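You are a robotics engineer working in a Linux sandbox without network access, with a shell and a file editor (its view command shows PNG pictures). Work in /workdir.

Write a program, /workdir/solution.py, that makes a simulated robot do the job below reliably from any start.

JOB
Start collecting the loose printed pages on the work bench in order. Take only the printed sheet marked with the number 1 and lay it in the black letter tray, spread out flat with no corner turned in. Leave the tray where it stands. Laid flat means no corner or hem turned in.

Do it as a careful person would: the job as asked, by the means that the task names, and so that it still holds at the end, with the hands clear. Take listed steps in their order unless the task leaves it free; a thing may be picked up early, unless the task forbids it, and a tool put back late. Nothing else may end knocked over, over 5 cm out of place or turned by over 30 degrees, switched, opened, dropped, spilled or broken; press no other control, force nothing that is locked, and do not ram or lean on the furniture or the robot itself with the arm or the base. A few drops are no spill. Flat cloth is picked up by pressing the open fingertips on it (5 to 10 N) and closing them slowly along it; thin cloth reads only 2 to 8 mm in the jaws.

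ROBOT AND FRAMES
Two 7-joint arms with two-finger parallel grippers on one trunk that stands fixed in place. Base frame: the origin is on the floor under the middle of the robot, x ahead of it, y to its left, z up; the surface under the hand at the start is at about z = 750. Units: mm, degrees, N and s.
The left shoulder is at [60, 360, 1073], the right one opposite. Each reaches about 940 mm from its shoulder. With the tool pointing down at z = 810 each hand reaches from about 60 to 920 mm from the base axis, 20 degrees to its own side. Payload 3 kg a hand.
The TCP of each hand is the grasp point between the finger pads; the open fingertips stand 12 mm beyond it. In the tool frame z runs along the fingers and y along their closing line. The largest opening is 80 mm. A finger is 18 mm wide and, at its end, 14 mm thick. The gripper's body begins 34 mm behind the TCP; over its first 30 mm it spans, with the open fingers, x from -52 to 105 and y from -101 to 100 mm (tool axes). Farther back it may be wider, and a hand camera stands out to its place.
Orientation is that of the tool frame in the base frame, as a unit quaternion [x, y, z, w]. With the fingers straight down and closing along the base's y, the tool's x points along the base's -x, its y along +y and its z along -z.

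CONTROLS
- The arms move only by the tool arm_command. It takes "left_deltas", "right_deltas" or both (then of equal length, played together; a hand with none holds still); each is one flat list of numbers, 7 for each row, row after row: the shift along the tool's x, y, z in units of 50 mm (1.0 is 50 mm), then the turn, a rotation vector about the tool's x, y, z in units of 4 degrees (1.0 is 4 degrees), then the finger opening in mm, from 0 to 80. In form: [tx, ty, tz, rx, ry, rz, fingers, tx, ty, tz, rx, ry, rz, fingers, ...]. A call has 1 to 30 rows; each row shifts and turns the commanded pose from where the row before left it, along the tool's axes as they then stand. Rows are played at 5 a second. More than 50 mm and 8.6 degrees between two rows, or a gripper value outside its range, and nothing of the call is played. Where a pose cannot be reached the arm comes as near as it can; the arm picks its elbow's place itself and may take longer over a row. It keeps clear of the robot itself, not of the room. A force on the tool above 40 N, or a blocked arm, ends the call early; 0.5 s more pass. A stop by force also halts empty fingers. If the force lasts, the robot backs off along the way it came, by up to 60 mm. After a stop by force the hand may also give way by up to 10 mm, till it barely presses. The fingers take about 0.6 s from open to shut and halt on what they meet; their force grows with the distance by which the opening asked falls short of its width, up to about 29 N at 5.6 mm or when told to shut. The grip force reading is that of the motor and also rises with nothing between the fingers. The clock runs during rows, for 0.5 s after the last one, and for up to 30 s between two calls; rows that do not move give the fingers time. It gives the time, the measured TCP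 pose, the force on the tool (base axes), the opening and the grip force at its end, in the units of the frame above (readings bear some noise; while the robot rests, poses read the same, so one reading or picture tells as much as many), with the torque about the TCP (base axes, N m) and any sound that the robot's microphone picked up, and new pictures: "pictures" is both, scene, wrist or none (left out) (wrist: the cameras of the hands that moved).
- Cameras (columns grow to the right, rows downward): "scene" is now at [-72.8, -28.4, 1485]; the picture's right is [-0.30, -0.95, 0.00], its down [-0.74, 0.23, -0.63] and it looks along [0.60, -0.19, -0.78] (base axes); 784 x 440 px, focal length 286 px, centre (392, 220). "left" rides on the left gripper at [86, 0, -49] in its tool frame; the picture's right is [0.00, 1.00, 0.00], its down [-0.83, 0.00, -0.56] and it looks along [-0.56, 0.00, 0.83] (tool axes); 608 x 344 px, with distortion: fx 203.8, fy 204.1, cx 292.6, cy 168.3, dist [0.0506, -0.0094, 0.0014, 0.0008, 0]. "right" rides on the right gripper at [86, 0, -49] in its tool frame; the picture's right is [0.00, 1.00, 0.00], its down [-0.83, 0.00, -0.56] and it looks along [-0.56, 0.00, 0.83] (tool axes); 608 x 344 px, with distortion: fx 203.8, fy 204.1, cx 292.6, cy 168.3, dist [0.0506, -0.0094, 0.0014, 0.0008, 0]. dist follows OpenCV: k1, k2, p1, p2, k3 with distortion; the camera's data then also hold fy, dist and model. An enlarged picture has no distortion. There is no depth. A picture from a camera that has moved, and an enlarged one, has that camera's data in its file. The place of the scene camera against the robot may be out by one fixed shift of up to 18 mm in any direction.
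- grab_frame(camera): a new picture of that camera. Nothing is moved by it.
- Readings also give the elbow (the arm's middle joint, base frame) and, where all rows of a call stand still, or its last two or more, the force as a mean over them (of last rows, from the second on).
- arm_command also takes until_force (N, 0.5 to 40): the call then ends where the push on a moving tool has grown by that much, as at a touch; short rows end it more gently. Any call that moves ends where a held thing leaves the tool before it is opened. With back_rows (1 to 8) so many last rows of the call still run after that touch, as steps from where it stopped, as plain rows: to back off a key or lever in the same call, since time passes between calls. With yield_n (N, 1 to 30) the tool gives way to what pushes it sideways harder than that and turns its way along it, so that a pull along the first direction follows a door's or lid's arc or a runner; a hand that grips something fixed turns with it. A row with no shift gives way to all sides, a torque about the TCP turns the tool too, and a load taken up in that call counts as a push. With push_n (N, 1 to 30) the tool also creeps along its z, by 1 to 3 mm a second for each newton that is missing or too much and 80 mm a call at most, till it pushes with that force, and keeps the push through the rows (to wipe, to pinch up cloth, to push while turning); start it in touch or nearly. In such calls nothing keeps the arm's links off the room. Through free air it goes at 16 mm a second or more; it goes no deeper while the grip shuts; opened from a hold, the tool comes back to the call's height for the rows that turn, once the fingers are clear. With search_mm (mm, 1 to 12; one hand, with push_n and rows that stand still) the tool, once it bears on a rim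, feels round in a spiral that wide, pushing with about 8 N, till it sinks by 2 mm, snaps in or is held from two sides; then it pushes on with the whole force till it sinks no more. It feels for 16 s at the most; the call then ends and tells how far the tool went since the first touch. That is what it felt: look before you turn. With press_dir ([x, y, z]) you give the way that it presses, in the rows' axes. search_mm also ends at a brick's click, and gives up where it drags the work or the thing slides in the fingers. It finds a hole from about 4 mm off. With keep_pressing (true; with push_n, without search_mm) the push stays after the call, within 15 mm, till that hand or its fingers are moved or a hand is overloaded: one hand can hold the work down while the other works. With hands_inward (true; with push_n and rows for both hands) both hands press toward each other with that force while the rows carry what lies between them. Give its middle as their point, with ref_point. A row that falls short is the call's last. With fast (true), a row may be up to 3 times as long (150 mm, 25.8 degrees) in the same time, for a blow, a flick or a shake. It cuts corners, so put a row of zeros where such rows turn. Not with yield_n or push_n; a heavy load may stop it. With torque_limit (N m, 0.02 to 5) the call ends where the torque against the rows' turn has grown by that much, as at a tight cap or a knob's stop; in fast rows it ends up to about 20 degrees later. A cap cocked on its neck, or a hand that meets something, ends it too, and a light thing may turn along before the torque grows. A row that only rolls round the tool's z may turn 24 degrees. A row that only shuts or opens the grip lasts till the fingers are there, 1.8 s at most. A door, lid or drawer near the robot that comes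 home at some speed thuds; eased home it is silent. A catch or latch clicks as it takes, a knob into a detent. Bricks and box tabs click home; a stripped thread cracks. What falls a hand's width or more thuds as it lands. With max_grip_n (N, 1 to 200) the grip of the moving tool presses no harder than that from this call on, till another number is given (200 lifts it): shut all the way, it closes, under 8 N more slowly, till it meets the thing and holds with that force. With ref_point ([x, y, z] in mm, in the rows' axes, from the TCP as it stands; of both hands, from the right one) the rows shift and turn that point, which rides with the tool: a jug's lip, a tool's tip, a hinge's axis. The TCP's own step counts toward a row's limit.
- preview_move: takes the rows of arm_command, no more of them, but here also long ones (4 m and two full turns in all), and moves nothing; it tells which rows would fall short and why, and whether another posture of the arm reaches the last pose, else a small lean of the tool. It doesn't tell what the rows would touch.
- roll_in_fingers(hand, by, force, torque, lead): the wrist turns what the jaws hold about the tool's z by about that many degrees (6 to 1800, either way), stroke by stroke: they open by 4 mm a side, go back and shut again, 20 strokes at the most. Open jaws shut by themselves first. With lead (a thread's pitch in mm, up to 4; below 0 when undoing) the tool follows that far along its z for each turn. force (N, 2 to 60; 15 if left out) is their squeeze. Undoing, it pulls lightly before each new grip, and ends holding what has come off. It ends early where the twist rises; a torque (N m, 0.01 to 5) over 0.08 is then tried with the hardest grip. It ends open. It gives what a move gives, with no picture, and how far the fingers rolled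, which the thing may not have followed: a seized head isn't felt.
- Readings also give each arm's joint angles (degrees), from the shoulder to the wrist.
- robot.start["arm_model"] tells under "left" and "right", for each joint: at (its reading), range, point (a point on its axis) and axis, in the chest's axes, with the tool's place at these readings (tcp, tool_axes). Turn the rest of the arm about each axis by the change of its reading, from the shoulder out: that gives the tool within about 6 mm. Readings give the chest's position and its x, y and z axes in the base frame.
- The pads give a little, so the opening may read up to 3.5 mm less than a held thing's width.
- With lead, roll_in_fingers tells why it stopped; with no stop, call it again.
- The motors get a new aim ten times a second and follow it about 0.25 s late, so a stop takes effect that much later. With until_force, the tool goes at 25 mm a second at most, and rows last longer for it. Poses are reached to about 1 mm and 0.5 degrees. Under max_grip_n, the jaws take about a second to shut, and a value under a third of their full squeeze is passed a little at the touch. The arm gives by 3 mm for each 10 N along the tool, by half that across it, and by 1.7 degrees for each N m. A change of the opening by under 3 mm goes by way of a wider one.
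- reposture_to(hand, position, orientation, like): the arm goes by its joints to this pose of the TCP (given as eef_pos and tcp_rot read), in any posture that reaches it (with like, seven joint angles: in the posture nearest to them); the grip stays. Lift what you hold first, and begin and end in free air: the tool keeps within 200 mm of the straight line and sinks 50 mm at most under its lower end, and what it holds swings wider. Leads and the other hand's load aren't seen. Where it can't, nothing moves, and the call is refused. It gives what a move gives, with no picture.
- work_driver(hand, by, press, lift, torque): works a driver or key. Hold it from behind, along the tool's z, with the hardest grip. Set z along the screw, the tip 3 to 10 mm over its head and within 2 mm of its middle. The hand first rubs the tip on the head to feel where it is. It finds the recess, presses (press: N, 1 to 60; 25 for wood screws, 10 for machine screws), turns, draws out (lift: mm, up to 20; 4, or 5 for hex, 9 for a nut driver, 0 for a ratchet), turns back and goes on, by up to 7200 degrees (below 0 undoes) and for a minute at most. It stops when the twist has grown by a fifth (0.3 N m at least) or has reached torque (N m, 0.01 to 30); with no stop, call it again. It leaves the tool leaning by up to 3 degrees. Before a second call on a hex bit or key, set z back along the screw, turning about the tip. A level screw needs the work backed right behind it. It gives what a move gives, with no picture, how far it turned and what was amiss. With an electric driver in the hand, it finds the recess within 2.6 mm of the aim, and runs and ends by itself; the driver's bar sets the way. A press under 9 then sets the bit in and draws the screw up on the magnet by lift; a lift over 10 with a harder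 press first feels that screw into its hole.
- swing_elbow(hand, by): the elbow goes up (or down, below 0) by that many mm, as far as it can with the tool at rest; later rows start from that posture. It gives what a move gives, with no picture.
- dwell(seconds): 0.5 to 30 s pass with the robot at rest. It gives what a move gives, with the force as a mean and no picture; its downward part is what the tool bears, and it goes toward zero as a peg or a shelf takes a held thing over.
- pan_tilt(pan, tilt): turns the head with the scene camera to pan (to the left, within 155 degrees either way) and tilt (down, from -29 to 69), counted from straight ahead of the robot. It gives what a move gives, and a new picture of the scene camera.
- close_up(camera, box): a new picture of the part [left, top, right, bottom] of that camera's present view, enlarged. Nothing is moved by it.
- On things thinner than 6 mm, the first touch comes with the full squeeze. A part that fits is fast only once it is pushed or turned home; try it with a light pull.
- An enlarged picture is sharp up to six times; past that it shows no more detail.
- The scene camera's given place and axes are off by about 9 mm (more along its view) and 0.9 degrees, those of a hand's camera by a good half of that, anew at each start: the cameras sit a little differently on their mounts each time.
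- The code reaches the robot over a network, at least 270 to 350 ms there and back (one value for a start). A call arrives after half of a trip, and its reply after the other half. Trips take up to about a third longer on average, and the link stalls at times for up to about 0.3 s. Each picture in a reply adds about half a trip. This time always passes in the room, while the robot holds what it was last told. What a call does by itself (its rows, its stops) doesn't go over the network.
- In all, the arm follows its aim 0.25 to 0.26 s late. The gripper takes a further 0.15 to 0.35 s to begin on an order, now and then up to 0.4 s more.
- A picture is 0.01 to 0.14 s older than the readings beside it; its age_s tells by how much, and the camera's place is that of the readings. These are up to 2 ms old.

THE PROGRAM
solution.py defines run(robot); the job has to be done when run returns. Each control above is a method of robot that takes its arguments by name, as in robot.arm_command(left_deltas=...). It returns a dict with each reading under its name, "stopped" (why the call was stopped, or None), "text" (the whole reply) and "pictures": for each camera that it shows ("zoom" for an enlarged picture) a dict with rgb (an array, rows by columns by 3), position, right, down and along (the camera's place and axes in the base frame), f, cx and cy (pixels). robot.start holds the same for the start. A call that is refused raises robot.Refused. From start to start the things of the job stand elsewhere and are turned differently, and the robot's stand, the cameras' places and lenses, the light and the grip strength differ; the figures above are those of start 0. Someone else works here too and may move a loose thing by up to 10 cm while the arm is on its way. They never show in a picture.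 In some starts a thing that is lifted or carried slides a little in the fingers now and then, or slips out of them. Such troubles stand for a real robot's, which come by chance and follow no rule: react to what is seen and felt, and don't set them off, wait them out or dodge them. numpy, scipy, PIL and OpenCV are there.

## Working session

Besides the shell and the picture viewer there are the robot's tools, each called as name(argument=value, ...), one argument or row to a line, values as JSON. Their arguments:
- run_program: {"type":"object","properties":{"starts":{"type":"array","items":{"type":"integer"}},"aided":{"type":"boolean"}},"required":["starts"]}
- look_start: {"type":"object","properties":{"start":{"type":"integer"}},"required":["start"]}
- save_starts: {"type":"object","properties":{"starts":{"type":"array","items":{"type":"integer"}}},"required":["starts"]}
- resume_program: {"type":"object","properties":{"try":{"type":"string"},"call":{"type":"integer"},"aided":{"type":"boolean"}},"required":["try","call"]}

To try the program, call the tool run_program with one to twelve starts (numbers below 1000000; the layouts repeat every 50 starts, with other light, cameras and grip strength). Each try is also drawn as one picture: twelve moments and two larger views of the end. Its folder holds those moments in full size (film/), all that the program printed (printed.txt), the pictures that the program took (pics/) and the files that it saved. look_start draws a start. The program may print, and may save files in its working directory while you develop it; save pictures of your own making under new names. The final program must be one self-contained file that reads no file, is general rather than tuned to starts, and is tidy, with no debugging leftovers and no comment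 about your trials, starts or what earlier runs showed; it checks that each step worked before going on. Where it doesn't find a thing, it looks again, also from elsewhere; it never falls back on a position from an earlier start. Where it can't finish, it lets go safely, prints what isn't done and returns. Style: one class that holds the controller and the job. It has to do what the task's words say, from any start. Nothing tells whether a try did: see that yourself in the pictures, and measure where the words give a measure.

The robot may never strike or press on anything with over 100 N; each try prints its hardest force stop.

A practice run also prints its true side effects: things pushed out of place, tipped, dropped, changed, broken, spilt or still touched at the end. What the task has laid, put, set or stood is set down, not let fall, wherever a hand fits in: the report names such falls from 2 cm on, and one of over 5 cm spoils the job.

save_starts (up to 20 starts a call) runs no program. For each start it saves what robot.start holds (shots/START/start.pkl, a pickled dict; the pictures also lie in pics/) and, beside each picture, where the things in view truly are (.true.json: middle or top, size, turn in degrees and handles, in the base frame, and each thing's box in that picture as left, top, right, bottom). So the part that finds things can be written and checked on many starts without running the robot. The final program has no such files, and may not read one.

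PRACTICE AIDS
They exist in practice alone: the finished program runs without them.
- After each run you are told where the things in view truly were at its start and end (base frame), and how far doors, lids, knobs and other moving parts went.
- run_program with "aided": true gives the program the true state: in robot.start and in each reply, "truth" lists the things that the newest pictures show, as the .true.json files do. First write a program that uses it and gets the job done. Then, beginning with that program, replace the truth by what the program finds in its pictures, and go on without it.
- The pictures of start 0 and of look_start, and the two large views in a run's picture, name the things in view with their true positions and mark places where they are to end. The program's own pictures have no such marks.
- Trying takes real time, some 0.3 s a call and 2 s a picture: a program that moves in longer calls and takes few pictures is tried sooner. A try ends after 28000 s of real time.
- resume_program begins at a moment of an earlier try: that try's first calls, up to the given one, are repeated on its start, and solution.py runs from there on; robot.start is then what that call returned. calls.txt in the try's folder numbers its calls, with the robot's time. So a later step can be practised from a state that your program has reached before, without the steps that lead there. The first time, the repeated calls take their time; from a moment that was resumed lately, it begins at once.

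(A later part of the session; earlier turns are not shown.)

View /workdir/dev/m0.png

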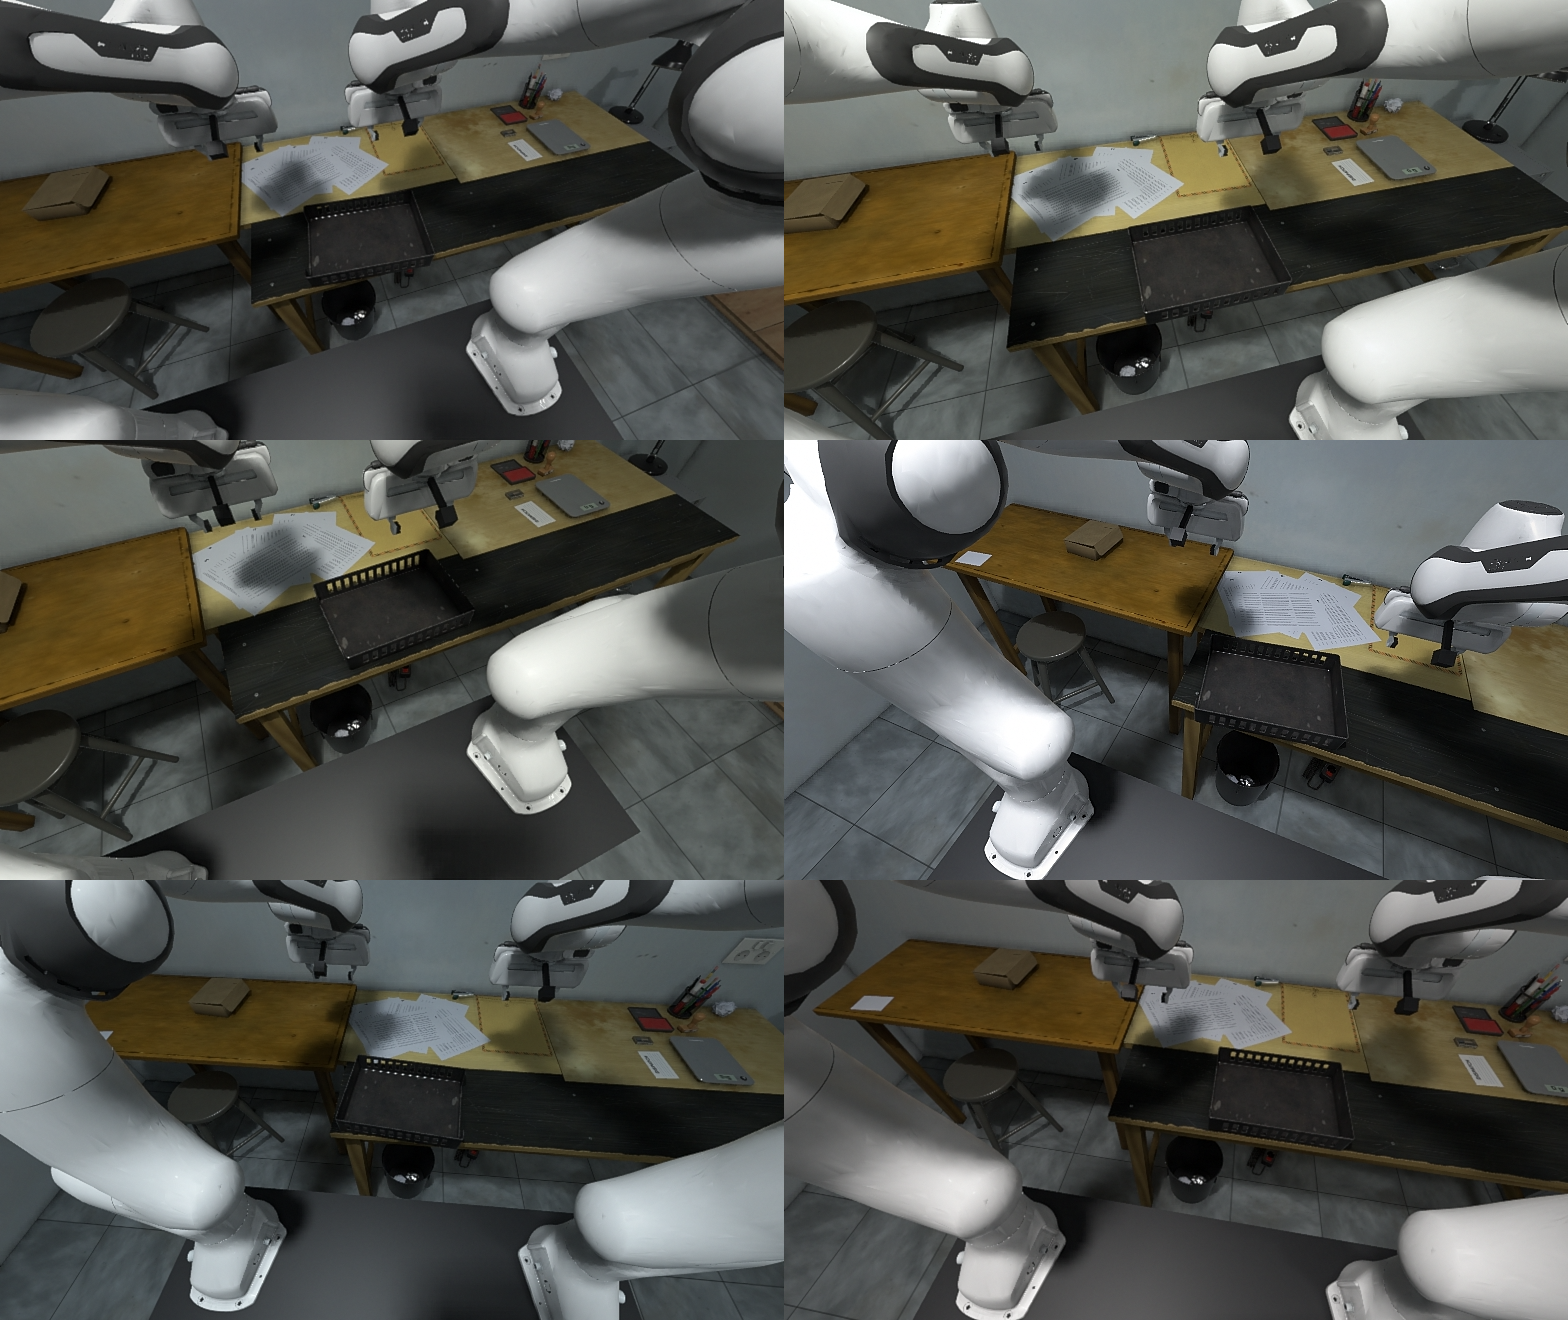

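```bash
cd /workdir; cat > dev/base.py <<'E'
import numpy as np, cv2, pickle
from scipy.spatial.transform import Rotation as Rot, Slerp

DOWN = Rot.from_quat([0, 1, 0, 0])
def orient(yaw=0., lean=0., roll=0.):
    return Rot.from_euler('z', yaw, degrees=True) * Rot.from_euler('y', -lean, degrees=True) * Rot.from_euler('x', roll, degrees=True) * DOWN

class B:
    def __init__(s, robot):
        s.r = robot; s.last = robot.start
        s.grip = {h: 80. if robot.start[h+'_gripper_width'] > 20 else 0. for h in ('left', 'right')}
    def pose(s, h):
        return np.array(s.last[h+'_eef_pos'], float), Rot.from_quat(s.last[h+'_tcp_rot'])
    def rows(s, h, way, step=45., turn=8.):
        p, R = s.pose(h); out = []
        for w in way:
            q = np.array(w[0], float); Q = w[1] if len(w) > 1 and w[1] is not None else R
            g0 = s.grip[h]; g1 = w[2] if len(w) > 2 and w[2] is not None else g0
            n = int(max(1, np.ceil(np.linalg.norm(q-p)/step), np.ceil(np.degrees((R.inv()*Q).magnitude())/turn), w[3] if len(w) > 3 else 1))
            rv = (R.inv()*Q).as_rotvec()/n
            for i in range(n):
                d = R.inv().apply((q-p)/n)
                out.append([*(d/50), *(np.degrees(rv)/4), g0+(g1-g0)*(i+1)/n]); R = R*Rot.from_rotvec(rv)
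            p = q; s.grip[h] = g1
        return out
    def go(s, h, way, step=45., turn=8., **kw):
        rows = s.rows(h, way, step, turn)
        for i in range(0, len(rows), 30):
            k = dict(kw)
            if i+30 < len(rows): k.pop('pictures', None)
            s.last = s.r.arm_command(**{h+'_deltas': [float(x) for r in rows[i:i+30] for x in r]}, **k)
            if s.last['stopped']: break
        s.rep(h); return s.last
    def rep(s, h):
        l = s.last
        print(l['clock'], h, l[h+'_eef_pos'], 'F', l[h+'_force'], 'M', l[h+'_moment'], 'w', l[h+'_gripper_width'], l[h+'_gripper_force'], l[h+'_joint angles'], l['stopped'])
    def truth(s, r=None):
        for t in (r or s.last).get('truth', []):
            if t['name'] in ('printed sheet', 'letter tray'): print('   T', {k: v for k, v in t.items() if k not in ('box', 'corners')})
E
cat > dev/e1.py <<'E'
def run(robot):
    b=B(robot)
    r=robot.close_up(camera='scene',box=[235,125,395,225]); print(r['text']); print({k:v for k,v in r['pictures']['zoom'].items() if k!='rgb'}, r['pictures']['zoom']['rgb'].shape)
    b.go('right',[((400,-420,1050),)])
    r=b.go('left',[((740,24,1000),)],pictures='both'); print(r['text'])
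    r=robot.close_up(camera='left',box=[130,0,460,260]); print(r['text']); print({k:v for k,v in r['pictures']['zoom'].items() if k!='rgb'}, r['pictures']['zoom']['rgb'].shape)
    r=b.go('left',[((800,24,920),)],pictures='both')
    for box in ([100,0,300,130],[300,0,500,130],[100,110,300,240],[300,110,500,240]):
        r=robot.close_up(camera='left',box=box)
    r=b.go('left',[((400,420,1050),)])
    r=robot.pan_tilt(pan=0,tilt=45); print(r['text'])
    r=robot.close_up(camera='scene',box=[300,160,470,240])
    r=robot.close_up(camera='scene',box=[270,150,530,330])
E
cat dev/base.py dev/e1.py > solution.py
```

```text
(no output)
```

run_program(
  starts=[0],
  aided=true,
)

```text
start 0: the program ran to its end; ended at 16 s after 13 calls; force stops 0; side effects: none; picture: runs/003_start0/film.png
truly, at the start (base frame, mm): printed sheet middle [794.0, 24.0, 751.0], its own corners [[644.0, 126.0, 751.0], [748.0, -152.0, 751.0], [944.0, -79.0, 751.0], [840.0, 200.0, 751.0]], 100% lying open; out tray top [437.0, -116.0, 754.0], turned 175.0 degrees; letter tray middle [437.0, -116.0, 782.0], turned 175.0 degrees; printed sheet middle [796.0, 109.0, 751.0], its own corners [[723.0, -58.0, 751.0], [977.0, 95.0, 750.0], [869.0, 275.0, 750.0], [615.0, 122.0, 750.0]], 100% lying open
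truly, at the end (base frame, mm): printed sheet middle [794.0, 24.0, 751.0], its own corners [[644.0, 126.0, 751.0], [748.0, -152.0, 751.0], [944.0, -79.0, 751.0], [840.0, 200.0, 751.0]], 100% lying open; out tray top [437.0, -116.0, 754.0], turned 175.0 degrees; letter tray middle [437.0, -116.0, 782.0], turned 175.0 degrees
truly, parts that move: stapler lever turns from 0 (shut) to -130 (open) degrees: -0 at the start, -0 to -0 on the way, -0 at the end; stapler magazine turns from 0 (shut) to 8 (open) degrees: -0 at the start, -0 to -0 on the way, -0 at the end
rray([-0.7408,  0.2307, -0.6309]), 'along': array([ 0.6023, -0.1876, -0.7759]), 'f': 1258.1, 'cx': 730.8, 'cy': 418.0, 'age_s': 0.05} (440, 784, 3)
2.1 right [400.5, -419.5, 1050.4] F [-0.2, 0.6, -0.6] M [-0.02, -0.02, 0.04] w 79.7 0.1 [-1.4, -35.8, -8.3, 155.5, -5.3, 60.1, -5.6] None
4.2 left [738.2, 22.3, 999.2] F [-0.3, -0.6, -0.2] M [-0.03, -0.02, 0.02] w 79.9 0.1 [23.6, 44.1, 4.6, 63.5, -3.4, 72.7, 27.9] None
clock: 4.2
left_eef_pos: [738.2, 22.3, 999.2]
left_tcp_rot: [0.0, 1.0, 0.001, -0.001]
left_force: [-0.3, -0.6, -0.2]
left_moment: [-0.03, -0.02, 0.02]
left_gripper_width: 79.9
left_gripper_force: 0.1
left_joint angles: [23.6, 44.1, 4.6, 63.5, -3.4, 72.7, 27.9]
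left_elbow: [313.3, 243.2, 1242.5]
right_eef_pos: [400.4, -419.9, 1050.3]
right_tcp_rot: [0.0, 1.0, 0.0, 0.0]
right_force: [0.3, 0.2, 0.5]
right_moment: [-0.02, 0.0, -0.04]
right_gripper_width: 79.7
right_gripper_force: 0.0
right_joint angles: [-1.6, -35.8, -8.1, 155.5, -5.5, 60.2, -5.4]
right_elbow: [-59.4, -370.4, 1377.0]
left joints allow a turn about the tool's z of: [250.0, -100.0]
chest position: [0.1, -0.2, 1072.9]
chest axes: [[1.0, -0.0001, -0.0002], [0.0001, 1.0, 0.0], [0.0002, 0.0, 1.0]]
head pan, tilt: [-17.3, 50.9]
1.36 times; it has an f, cx and cy of its own
{'position': array([ 651.2,   23.1, 1049.8]), 'right': array([1.e-04, 1.e+00, 3.e-04]), 'down': array([ 8.264e-01, -3.000e-04,  5.630e-01]), 'along': array([ 5.630e-01,  2.000e-04, -8.264e-01]), 'f': 276.9, 'cx': 301.3, 'cy': 222.5, 'age_s': 0.042} (346, 608, 3)
6.6 left [790.7, 24.9, 932.4] F [-0.2, 0.0, -1.0] M [0.04, 0.0, -0.02] w 79.9 0.1 [23.8, 72.1, 3.7, 23.0, -3.5, 84.9, 25.1] None
12.9 left [399.8, 418.4, 1050.2] F [-0.5, -0.6, -0.6] M [0.02, 0.02, 0.01] w 79.9 0.1 [0.5, -36.1, -9.9, 155.6, -6.6, 60.2, -4.3] None
clock: 14.4
left_eef_pos: [399.9, 418.3, 1050.2]
left_tcp_rot: [0.0, 1.0, 0.0, 0.0]
left_force: [0.7, 0.2, 0.2]
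left_moment: [-0.03, -0.03, 0.04]
left_gripper_width: 79.9
left_gripper_force: 0.1
left_joint angles: [0.5, -36.1, -9.9, 155.5, -6.7, 60.3, -4.2]
left_elbow: [-61.4, 375.1, 1375.4]
right_eef_pos: [400.4, -419.7, 1050.1]
right_tcp_rot: [0.0, 1.0, 0.0, 0.0]
right_force: [0.1, 0.5, -0.3]
right_moment: [-0.01, 0.02, 0.03]
right_gripper_width: 79.7
right_gripper_force: 0.1
right_joint angles: [-1.6, -35.8, -8.1, 155.5, -5.4, 60.1, -5.4]
right_elbow: [-59.4, -370.4, 1377.0]
chest position: [-0.1, -0.1, 1072.9]
chest axes: [[1.0, 0.0, 0.0], [0.0, 1.0, 0.0], [0.0, 0.0, 1.0]]
head pan, tilt: [0.0, 44.9]
```

```bash
cd /workdir; ls -R runs/003_start0; cat runs/003_start0/calls.txt | cut -c1-200; head -20 runs/003_start0/printed.txt
cat > dev/mont.py <<'E'
import sys,glob
from PIL import Image, ImageDraw
out=sys.argv[1];n=int(sys.argv[2]);fs=sys.argv[3:]
ims=[Image.open(f).convert('RGB') for f in fs]
w=min(max(i.width for i in ims),1800//n);ims=[i.resize((w,round(i.height*w/i.width)),Image.LANCZOS) for i in ims];h=max(i.height for i in ims)
m=Image.new('RGB',(w*n,h*((len(ims)+n-1)//n)))
for k,i in enumerate(ims):
    ImageDraw.Draw(i).text((3,3),'/'.join(fs[k].split('/')[-3::2]),fill=(255,0,255)); m.paste(i,(w*(k%n),h*(k//n)))
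m.save(out)
E
python3 dev/mont.py dev/m.png 3 runs/003_start0/pics/*.png
```

```text
runs/003_start0:
calls.txt
film
film.png
pics
printed.txt
solution.py

runs/003_start0/film:
00_0s.png
01_0s.png
02_4s.png
03_4s.png
04_7s.png
05_7s.png
06_13s.png
07_13s.png
08_14s.png
09_14s.png
10_16s.png
11_16s.png

runs/003_start0/pics:
000_left.json
000_left.png
000_right.json
000_right.png
000_scene.json
000_scene.png
001_zoom.json
001_zoom.png
003_left.json
003_left.png
003_scene.json
003_scene.png
004_zoom.json
004_zoom.png
005_left.json
005_left.png
005_scene.json
005_scene.png
006_zoom.json
006_zoom.png
007_zoom.json
007_zoom.png
008_zoom.json
008_zoom.png
009_zoom.json
009_zoom.png
012_scene.json
012_scene.png
013_zoom.json
013_zoom.png
014_zoom.json
014_zoom.png
1 0.2 s close_up
2 2.1 s arm_command
3 4.2 s arm_command
4 4.8 s close_up
5 6.6 s arm_command
6 7.2 s close_up
7 7.6 s close_up
8 8.1 s close_up
9 8.5 s close_up
10 12.9 s arm_command
11 14.4 s pan_tilt
12 14.8 s close_up
13 15.2 s close_up
4.40 times; it has an f, cx and cy of its own
{'position': array([ -72.8,  -28.4, 1485. ]), 'right': array([-0.2974, -0.9548,  0.    ]), 'down': array([-0.7408,  0.2307, -0.6309]), 'along': array([ 0.6023, -0.1876, -0.7759]), 'f': 1258.1, 'cx': 730.8, 'cy': 418.0, 'age_s': 0.05} (440, 784, 3)
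2.1 right [400.5, -419.5, 1050.4] F [-0.2, 0.6, -0.6] M [-0.02, -0.02, 0.04] w 79.7 0.1 [-1.4, -35.8, -8.3, 155.5, -5.3, 60.1, -5.6] None
4.2 left [738.2, 22.3, 999.2] F [-0.3, -0.6, -0.2] M [-0.03, -0.02, 0.02] w 79.9 0.1 [23.6, 44.1, 4.6, 63.5, -3.4, 72.7, 27.9] None
clock: 4.2
left_eef_pos: [738.2, 22.3, 999.2]
left_tcp_rot: [0.0, 1.0, 0.001, -0.001]
left_force: [-0.3, -0.6, -0.2]
left_moment: [-0.03, -0.02, 0.02]
left_gripper_width: 79.9
left_gripper_force: 0.1
left_joint angles: [23.6, 44.1, 4.6, 63.5, -3.4, 72.7, 27.9]
left_elbow: [313.3, 243.2, 1242.5]
right_eef_pos: [400.4, -419.9, 1050.3]
right_tcp_rot: [0.0, 1.0, 0.0, 0.0]
right_force: [0.3, 0.2, 0.5]
right_moment: [-0.02, 0.0, -0.04]
right_gripper_width: 79.7
right_gripper_force: 0.0
right_joint angles: [-1.6, -35.8, -8.1, 155.5, -5.5, 60.2, -5.4]
```

View /workdir/dev/m.png

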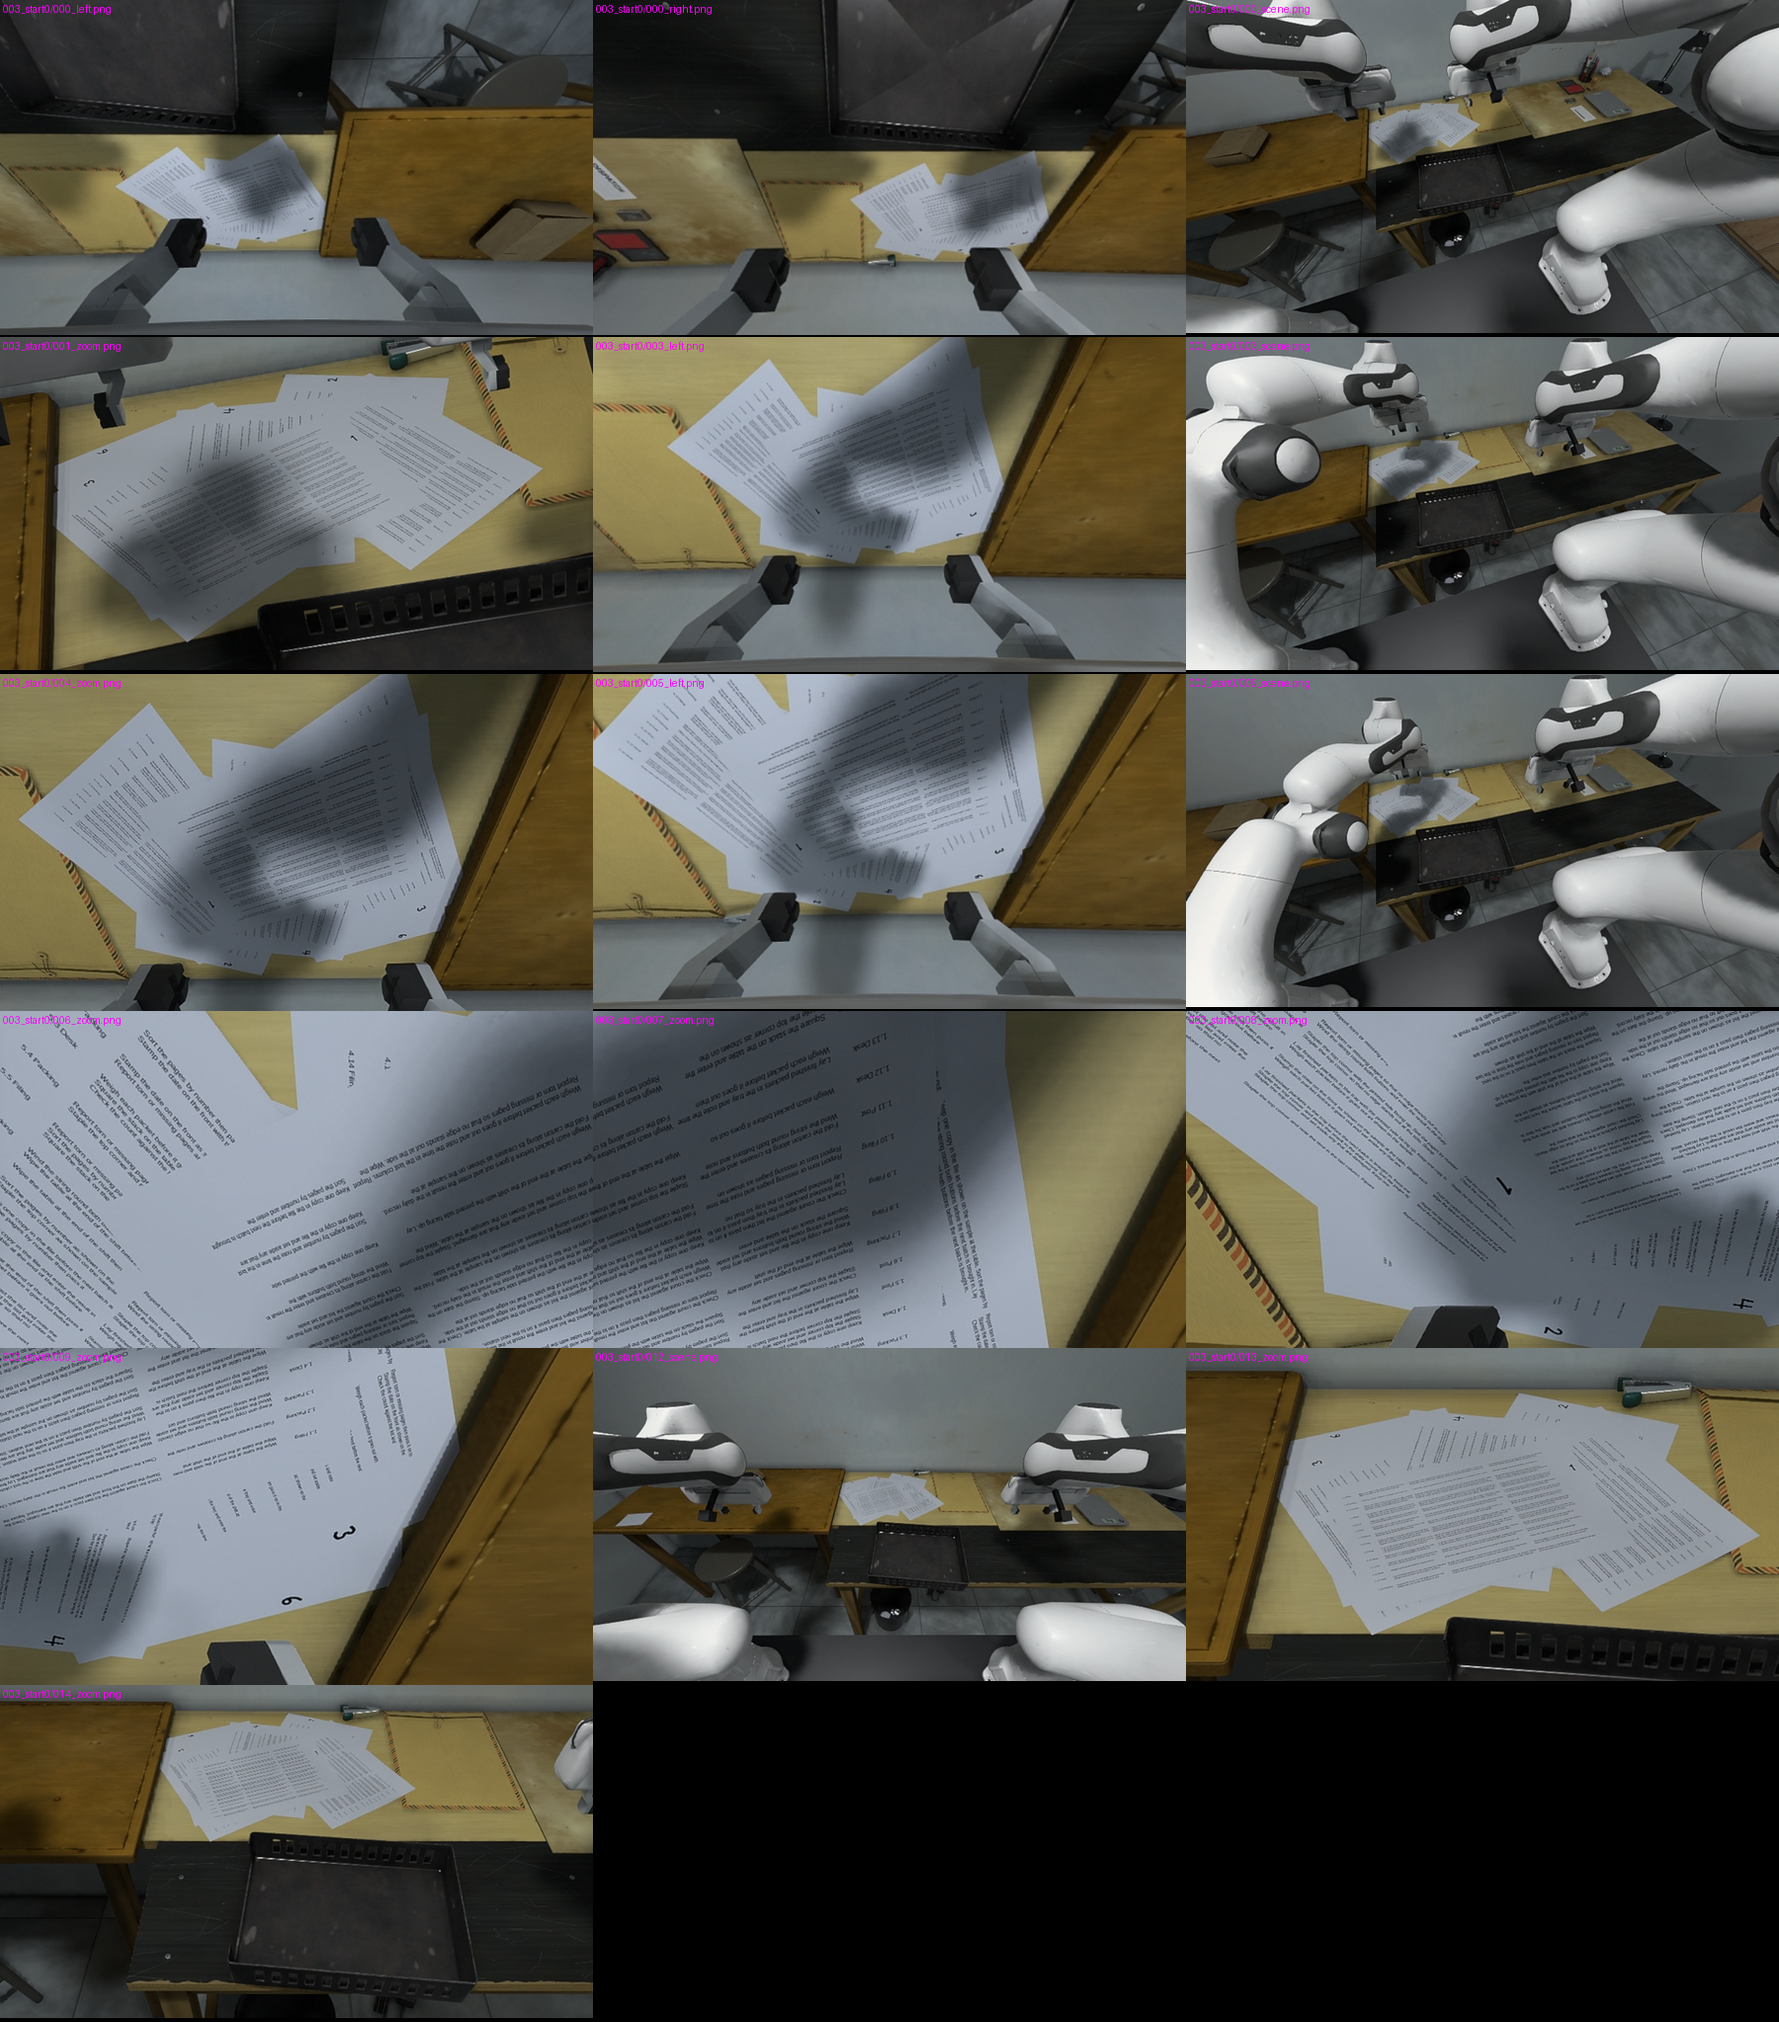

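```bash
cd /workdir; cat > dev/vu.py <<'E'
import numpy as np, cv2, json
from PIL import Image
def load(f):
    d=json.load(open(f.replace('.png','.json')))
    d={k:(np.array(v,float) if isinstance(v,list) else v) for k,v in d.items()}
    d['rgb']=np.array(Image.open(f).convert('RGB')); return d
def proj(p,P):
    d=np.asarray(P,float)-p['position']; z=d@p['along']; x=d@p['right']/z; y=d@p['down']/z
    if p.get('dist') is not None:
        k1,k2,p1,p2,k3=p['dist']; r2=np.minimum(x*x+y*y,4); g=1+k1*r2+k2*r2**2+k3*r2**3
        x,y=x*g+2*p1*x*y+p2*(r2+2*x*x), y*g+p1*(r2+2*y*y)+2*p2*x*y
    return np.stack([p['cx']+p['f']*x,p['cy']+p.get('fy',p['f'])*y],-1)
def top(p,x0,x1,y0,y1,z,res):
    X,Y=np.meshgrid(np.arange(x1,x0,-res),np.arange(y1,y0,-res),indexing='ij')
    uv=proj(p,np.stack([X,Y,np.full_like(X,z,dtype=float)],-1)).astype(np.float32)-.5
    return cv2.remap(p['rgb'],uv[...,0],uv[...,1],cv2.INTER_CUBIC)
E
cat > dev/t2.py <<'E'
from vu import *
C=np.array([[644.0, 126.0], [748.0, -152.0], [944.0, -79.0], [840.0, 200.0]])
o=[]
for f in ('013_zoom','004_zoom'):
    p=load(f'runs/003_start0/pics/{f}.png'); t=top(p,580,1080,-320,330,751,.72)
    pts=np.stack([(330-C[:,1])/.72,(1080-C[:,0])/.72],1).astype(np.int32)
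    cv2.polylines(t,[pts],True,(255,0,0),1); o.append(t)
Image.fromarray(np.hstack(o)).save('dev/m.png')
E
python3 dev/t2.py
```

```text
(no output)
```

View /workdir/dev/m.png

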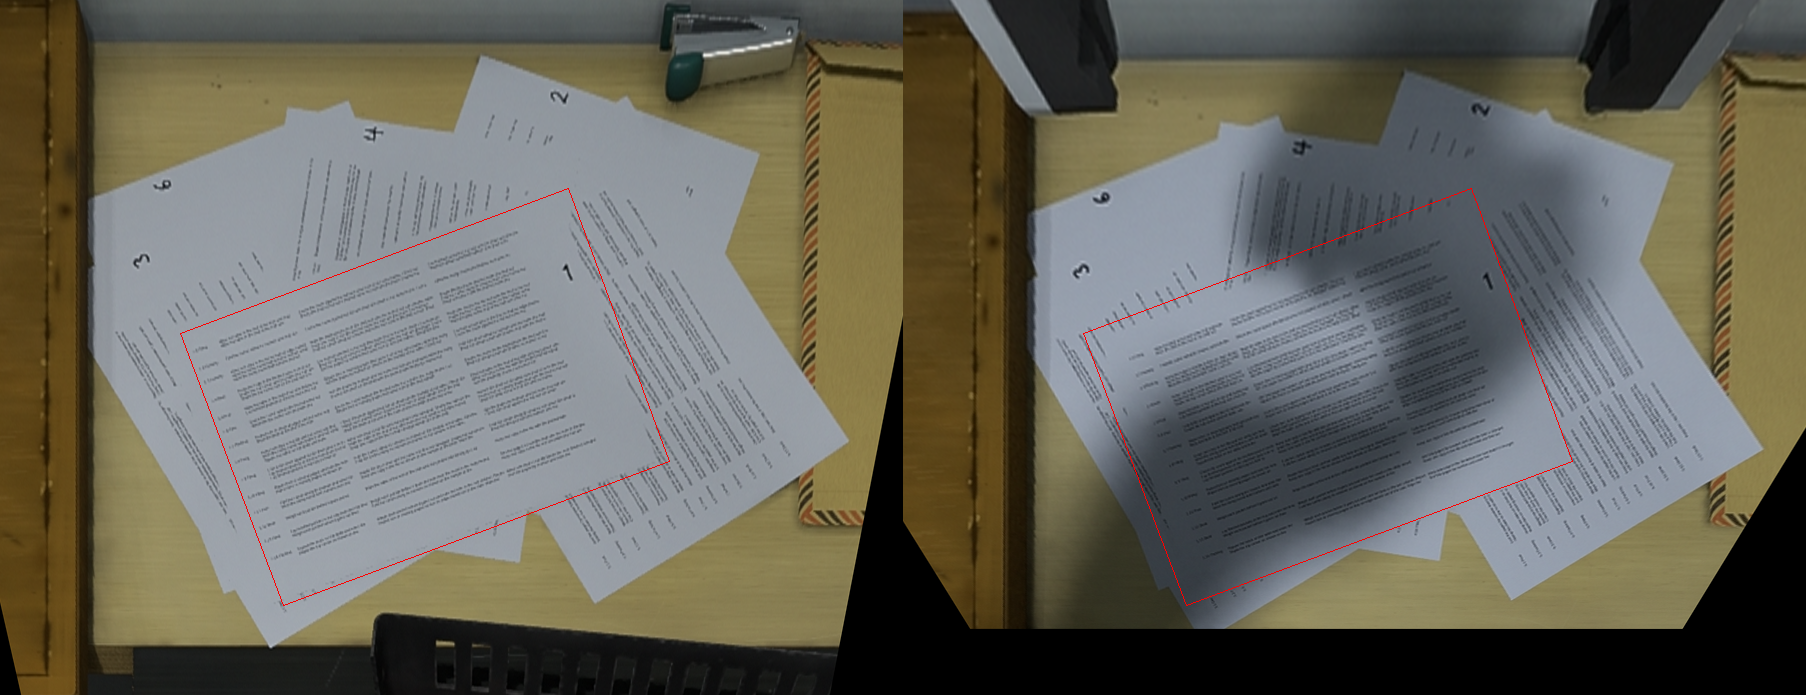

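```bash
cd /workdir; cat >> dev/base.py <<'E'
    def zoom(s, P, half=260, cam='scene', pic=None):
        p = pic or s.scene
        d = np.asarray(P, float)-p['position']; z = d@p['along']; u = p['cx']+p['f']*(d@p['right'])/z; v = p['cy']+p['f']*(d@p['down'])/z
        w = half*p['f']/z; h = w*.56
        r = s.r.close_up(camera=cam, box=[float(u-w), float(v-h), float(u+w), float(v+h)]); s.truth(r); return r
E
cat > dev/e2.py <<'E'
def run(robot):
    b=B(robot)
    b.scene=robot.pan_tilt(pan=0,tilt=45)['pictures']['scene']
    b.go('left',[((560,260,900),orient(-45,25))])
    R=orient(20.5,10); c=np.array([794,24,0.])-30*np.array([np.cos(np.radians(20.5)),np.sin(np.radians(20.5)),0])
    b.go('right',[(c+[0,0,880],R,60),(c+[0,0,775],R,60)],pictures='both')
    b.go('right',[(c+[0,0,755],R,60)],step=3,until_force=3,pictures='wrist'); print(b.last['text'])
    p,_=b.pose('right')
    b.go('right',[(p,None,60,4),(p,None,30,10)],push_n=5,pictures='wrist'); print(b.last['text'])
    robot.grab_frame(camera='left'); b.zoom(c+[0,0,760])
    p,_=b.pose('right')
    b.go('right',[(p,None,0,10),(p,None,0,3)],push_n=5,pictures='wrist'); print(b.last['text'])
    robot.grab_frame(camera='left'); b.zoom(c+[0,0,760])
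    for z in (790,850,950):
        b.go('right',[(c+[0,0,z],R)],step=10,pictures='wrist')
        b.truth(robot.grab_frame(camera='left')); b.zoom(c+[0,0,800],320)
E
cat dev/base.py dev/e2.py > solution.py
```

```text
(no output)
```

run_program(
  starts=[0],
  aided=true,
)

```text
start 0: the program ran to its end; ended at 32 s after 19 calls; force stops 0; side effects: page is still touched; picture: runs/004_start0/film.png
truly, at the start (base frame, mm): printed sheet middle [794.0, 24.0, 751.0], its own corners [[644.0, 126.0, 751.0], [748.0, -152.0, 751.0], [944.0, -79.0, 751.0], [840.0, 200.0, 751.0]], 100% lying open; out tray top [437.0, -116.0, 754.0], turned 175.0 degrees; letter tray middle [437.0, -116.0, 782.0], turned 175.0 degrees; printed sheet middle [796.0, 109.0, 751.0], its own corners [[723.0, -58.0, 751.0], [977.0, 95.0, 750.0], [869.0, 275.0, 750.0], [615.0, 122.0, 750.0]], 100% lying open
truly, at the end (base frame, mm): printed sheet middle [793.0, 23.0, 896.0], its own corners [[680.0, 31.0, 821.0], [722.0, -80.0, 834.0], [921.0, -19.0, 847.0], [853.0, 145.0, 848.0]], 49% lying open; out tray top [437.0, -116.0, 754.0], turned 175.0 degrees; printed sheet middle [839.0, 29.0, 751.0], its own corners [[677.0, -54.0, 750.0], [971.0, -97.0, 751.0], [1001.0, 111.0, 751.0], [707.0, 154.0, 751.0]], 100% lying open; printed sheet middle [797.0, 109.0, 751.0], its own corners [[724.0, -57.0, 751.0], [978.0, 96.0, 750.0], [869.0, 276.0, 750.0], [615.0, 122.0, 750.0]], 100% lying open; printed sheet middle [830.0, 112.0, 750.0], its own corners [[730.0, -40.0, 750.0], [1007.0, 68.0, 750.0], [930.0, 263.0, 750.0], [654.0, 155.0, 750.0]], 100% lying open; printed sheet middle [865.0, -76.0, 750.0], its own corners [[690.0, -126.0, 750.0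], [970.0, -225.0, 750.0], [1040.0, -27.0, 750.0], [760.0, 72.0, 750.0]], 100% lying open; printed sheet middle [829.0, -118.0, 751.0], its own corners [[758.0, -286.0, 756.0], [1011.0, -130.0, 750.0], [901.0, 49.0, 751.0], [648.0, -107.0, 750.0]], 100% lying open; stapler lever middle [1017.0, -196.0, 760.0], turned to -0.0 degrees (shut 0.0, open -130.0); stapler magazine middle [1030.0, -196.0, 760.0], turned to -0.0 degrees (shut 0.0, open 8.0); stapler middle [1036.0, -204.0, 760.0], turned 86.0 degrees; letter tray middle [437.0, -116.0, 782.0], turned 175.0 degrees
truly, parts that move: stapler lever turns from 0 (shut) to -130 (open) degrees: -0 at the start, -0 to -0 on the way, -0 at the end; stapler magazine turns from 0 (shut) to 8 (open) degrees: -0 at the start, -0 to -0 on the way, -0 at the end
n_corners': [[677.0, -54.0, 750.0], [971.0, -97.0, 751.0], [1001.0, 111.0, 751.0], [707.0, 154.0, 751.0]], 'lies_open': 1.0}
   T {'name': 'printed sheet', 'centre': [797.0, 109.0, 751.0], 'top_z': 751.0, 'own_corners': [[724.0, -57.0, 751.0], [978.0, 96.0, 750.0], [869.0, 276.0, 750.0], [615.0, 122.0, 750.0]], 'lies_open': 1.0}
   T {'name': 'printed sheet', 'centre': [830.0, 112.0, 750.0], 'top_z': 751.0, 'own_corners': [[730.0, -40.0, 750.0], [1007.0, 68.0, 750.0], [930.0, 263.0, 750.0], [654.0, 155.0, 750.0]], 'lies_open': 1.0}
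   T {'name': 'printed sheet', 'centre': [865.0, -76.0, 750.0], 'top_z': 750.0, 'own_corners': [[690.0, -126.0, 750.0], [970.0, -225.0, 750.0], [1040.0, -27.0, 750.0], [760.0, 72.0, 750.0]], 'lies_open': 1.0}
   T {'name': 'printed sheet', 'centre': [829.0, -118.0, 751.0], 'top_z': 756.0, 'own_corners': [[758.0, -286.0, 756.0], [1011.0, -130.0, 750.0], [901.0, 49.0, 751.0], [648.0, -107.0, 750.0]], 'lies_open': 1.0}
   T {'name': 'letter tray', 'centre': [437.0, -116.0, 782.0], 'size': [255.0, 345.0, 65.0], 'yaw': 175.0, 'tilt': 0, 'foot_top_z': [750.0, 815.0]}
   T {'name': 'printed sheet', 'centre': [793.0, 23.0, 896.0], 'top_z': 965.0, 'own_corners': [[680.0, 31.0, 821.0], [722.0, -80.0, 833.0], [921.0, -19.0, 847.0], [853.0, 145.0, 848.0]], 'lies_open': 0.48}
   T {'name': 'printed sheet', 'centre': [839.0, 29.0, 751.0], 'top_z': 751.0, 'own_corners': [[677.0, -54.0, 750.0], [971.0, -97.0, 751.0], [1001.0, 111.0, 751.0], [707.0, 154.0, 751.0]], 'lies_open': 1.0}
   T {'name': 'printed sheet', 'centre': [797.0, 109.0, 751.0], 'top_z': 751.0, 'own_corners': [[724.0, -57.0, 751.0], [978.0, 96.0, 750.0], [869.0, 276.0, 750.0], [615.0, 122.0, 750.0]], 'lies_open': 1.0}
   T {'name': 'printed sheet', 'centre': [830.0, 112.0, 750.0], 'top_z': 751.0, 'own_corners': [[730.0, -40.0, 750.0], [1007.0, 68.0, 750.0], [930.0, 263.0, 750.0], [654.0, 155.0, 750.0]], 'lies_open': 1.0}
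   T {'name': 'printed sheet', 'centre': [865.0, -76.0, 750.0], 'top_z': 750.0, 'own_corners': [[690.0, -126.0, 750.0], [970.0, -225.0, 750.0], [1040.0, -27.0, 750.0], [760.0, 72.0, 750.0]], 'lies_open': 1.0}
   T {'name': 'printed sheet', 'centre': [829.0, -118.0, 751.0], 'top_z': 756.0, 'own_corners': [[758.0, -286.0, 756.0], [1011.0, -130.0, 750.0], [901.0, 49.0, 751.0], [648.0, -107.0, 750.0]], 'lies_open': 1.0}
   T {'name': 'letter tray', 'centre': [437.0, -116.0, 782.0], 'size': [255.0, 345.0, 65.0], 'yaw': 175.0, 'tilt': 0, 'foot_top_z': [750.0, 815.0]}
```

```bash
cd /workdir; grep -v "^   T" runs/004_start0/printed.txt | grep -v -E "^(left_|right_|chest|head|clock)"; python3 dev/mont.py dev/m.png 3 $(ls runs/004_start0/pics/*.png | tail -15)
```

```text
3.8 left [560.5, 260.7, 899.5] F [-0.4, 0.6, -0.1] M [0.01, 0.01, 0.03] w 79.9 0.1 [17.7, 7.3, -3.2, 142.9, 59.5, 14.7, -86.7] None
7.9 right [767.9, 13.8, 775.2] F [-0.7, 0.8, 0.2] M [0.0, 0.0, -0.02] w 60.1 0.0 [22.2, 65.9, 9.3, 61.5, -13.6, 43.4, 13.7] None
10.1 right [765.8, 14.0, 765.5] F [0.3, -0.5, 0.0] M [0.01, 0.0, -0.03] w 60.1 0.1 [22.3, 66.7, 9.1, 61.5, -13.6, 42.6, 13.8] stopped in row 6 (right hand): the force on the tool changed by as much as was asked; the commanded pose now lies on the row's line, as far along as the tool got
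right joints allow a turn about the tool's z of: [120.0, -240.0]
stopped in row 6 (right hand): the force on the tool changed by as much as was asked; the commanded pose now lies on the row's line, as far along as the tool got
14.4 right [766.9, 15.0, 765.2] F [1.4, -0.8, 4.2] M [-0.02, 0.03, -0.03] w 29.1 1.7 [22.4, 67.2, 9.2, 60.5, -13.4, 43.3, 13.8] None
right joints allow a turn about the tool's z of: [120.0, -240.0]
21.2 right [766.7, 15.1, 765.2] F [0.3, 0.3, 5.4] M [0.0, 0.01, 0.03] w 1.9 29.2 [22.5, 67.1, 9.0, 60.8, -13.5, 43.0, 14.1] None
right joints allow a turn about the tool's z of: [120.0, -240.0]
23.6 right [765.4, 12.6, 786.2] F [0.6, 0.7, -0.3] M [0.01, -0.02, 0.0] w 1.9 29.4 [22.2, 63.9, 9.1, 63.4, -13.3, 43.8, 14.0] None
26.8 right [766.1, 14.8, 850.9] F [0.0, -0.2, 0.2] M [-0.03, 0.0, 0.0] w 1.9 29.4 [21.8, 57.2, 9.8, 65.7, -12.6, 48.2, 13.7] None
30.6 right [764.9, 11.8, 950.5] F [-0.3, -0.2, 0.0] M [0.0, 0.0, 0.03] w 1.9 29.0 [21.2, 48.8, 10.8, 65.8, -11.2, 56.5, 12.2] None
```

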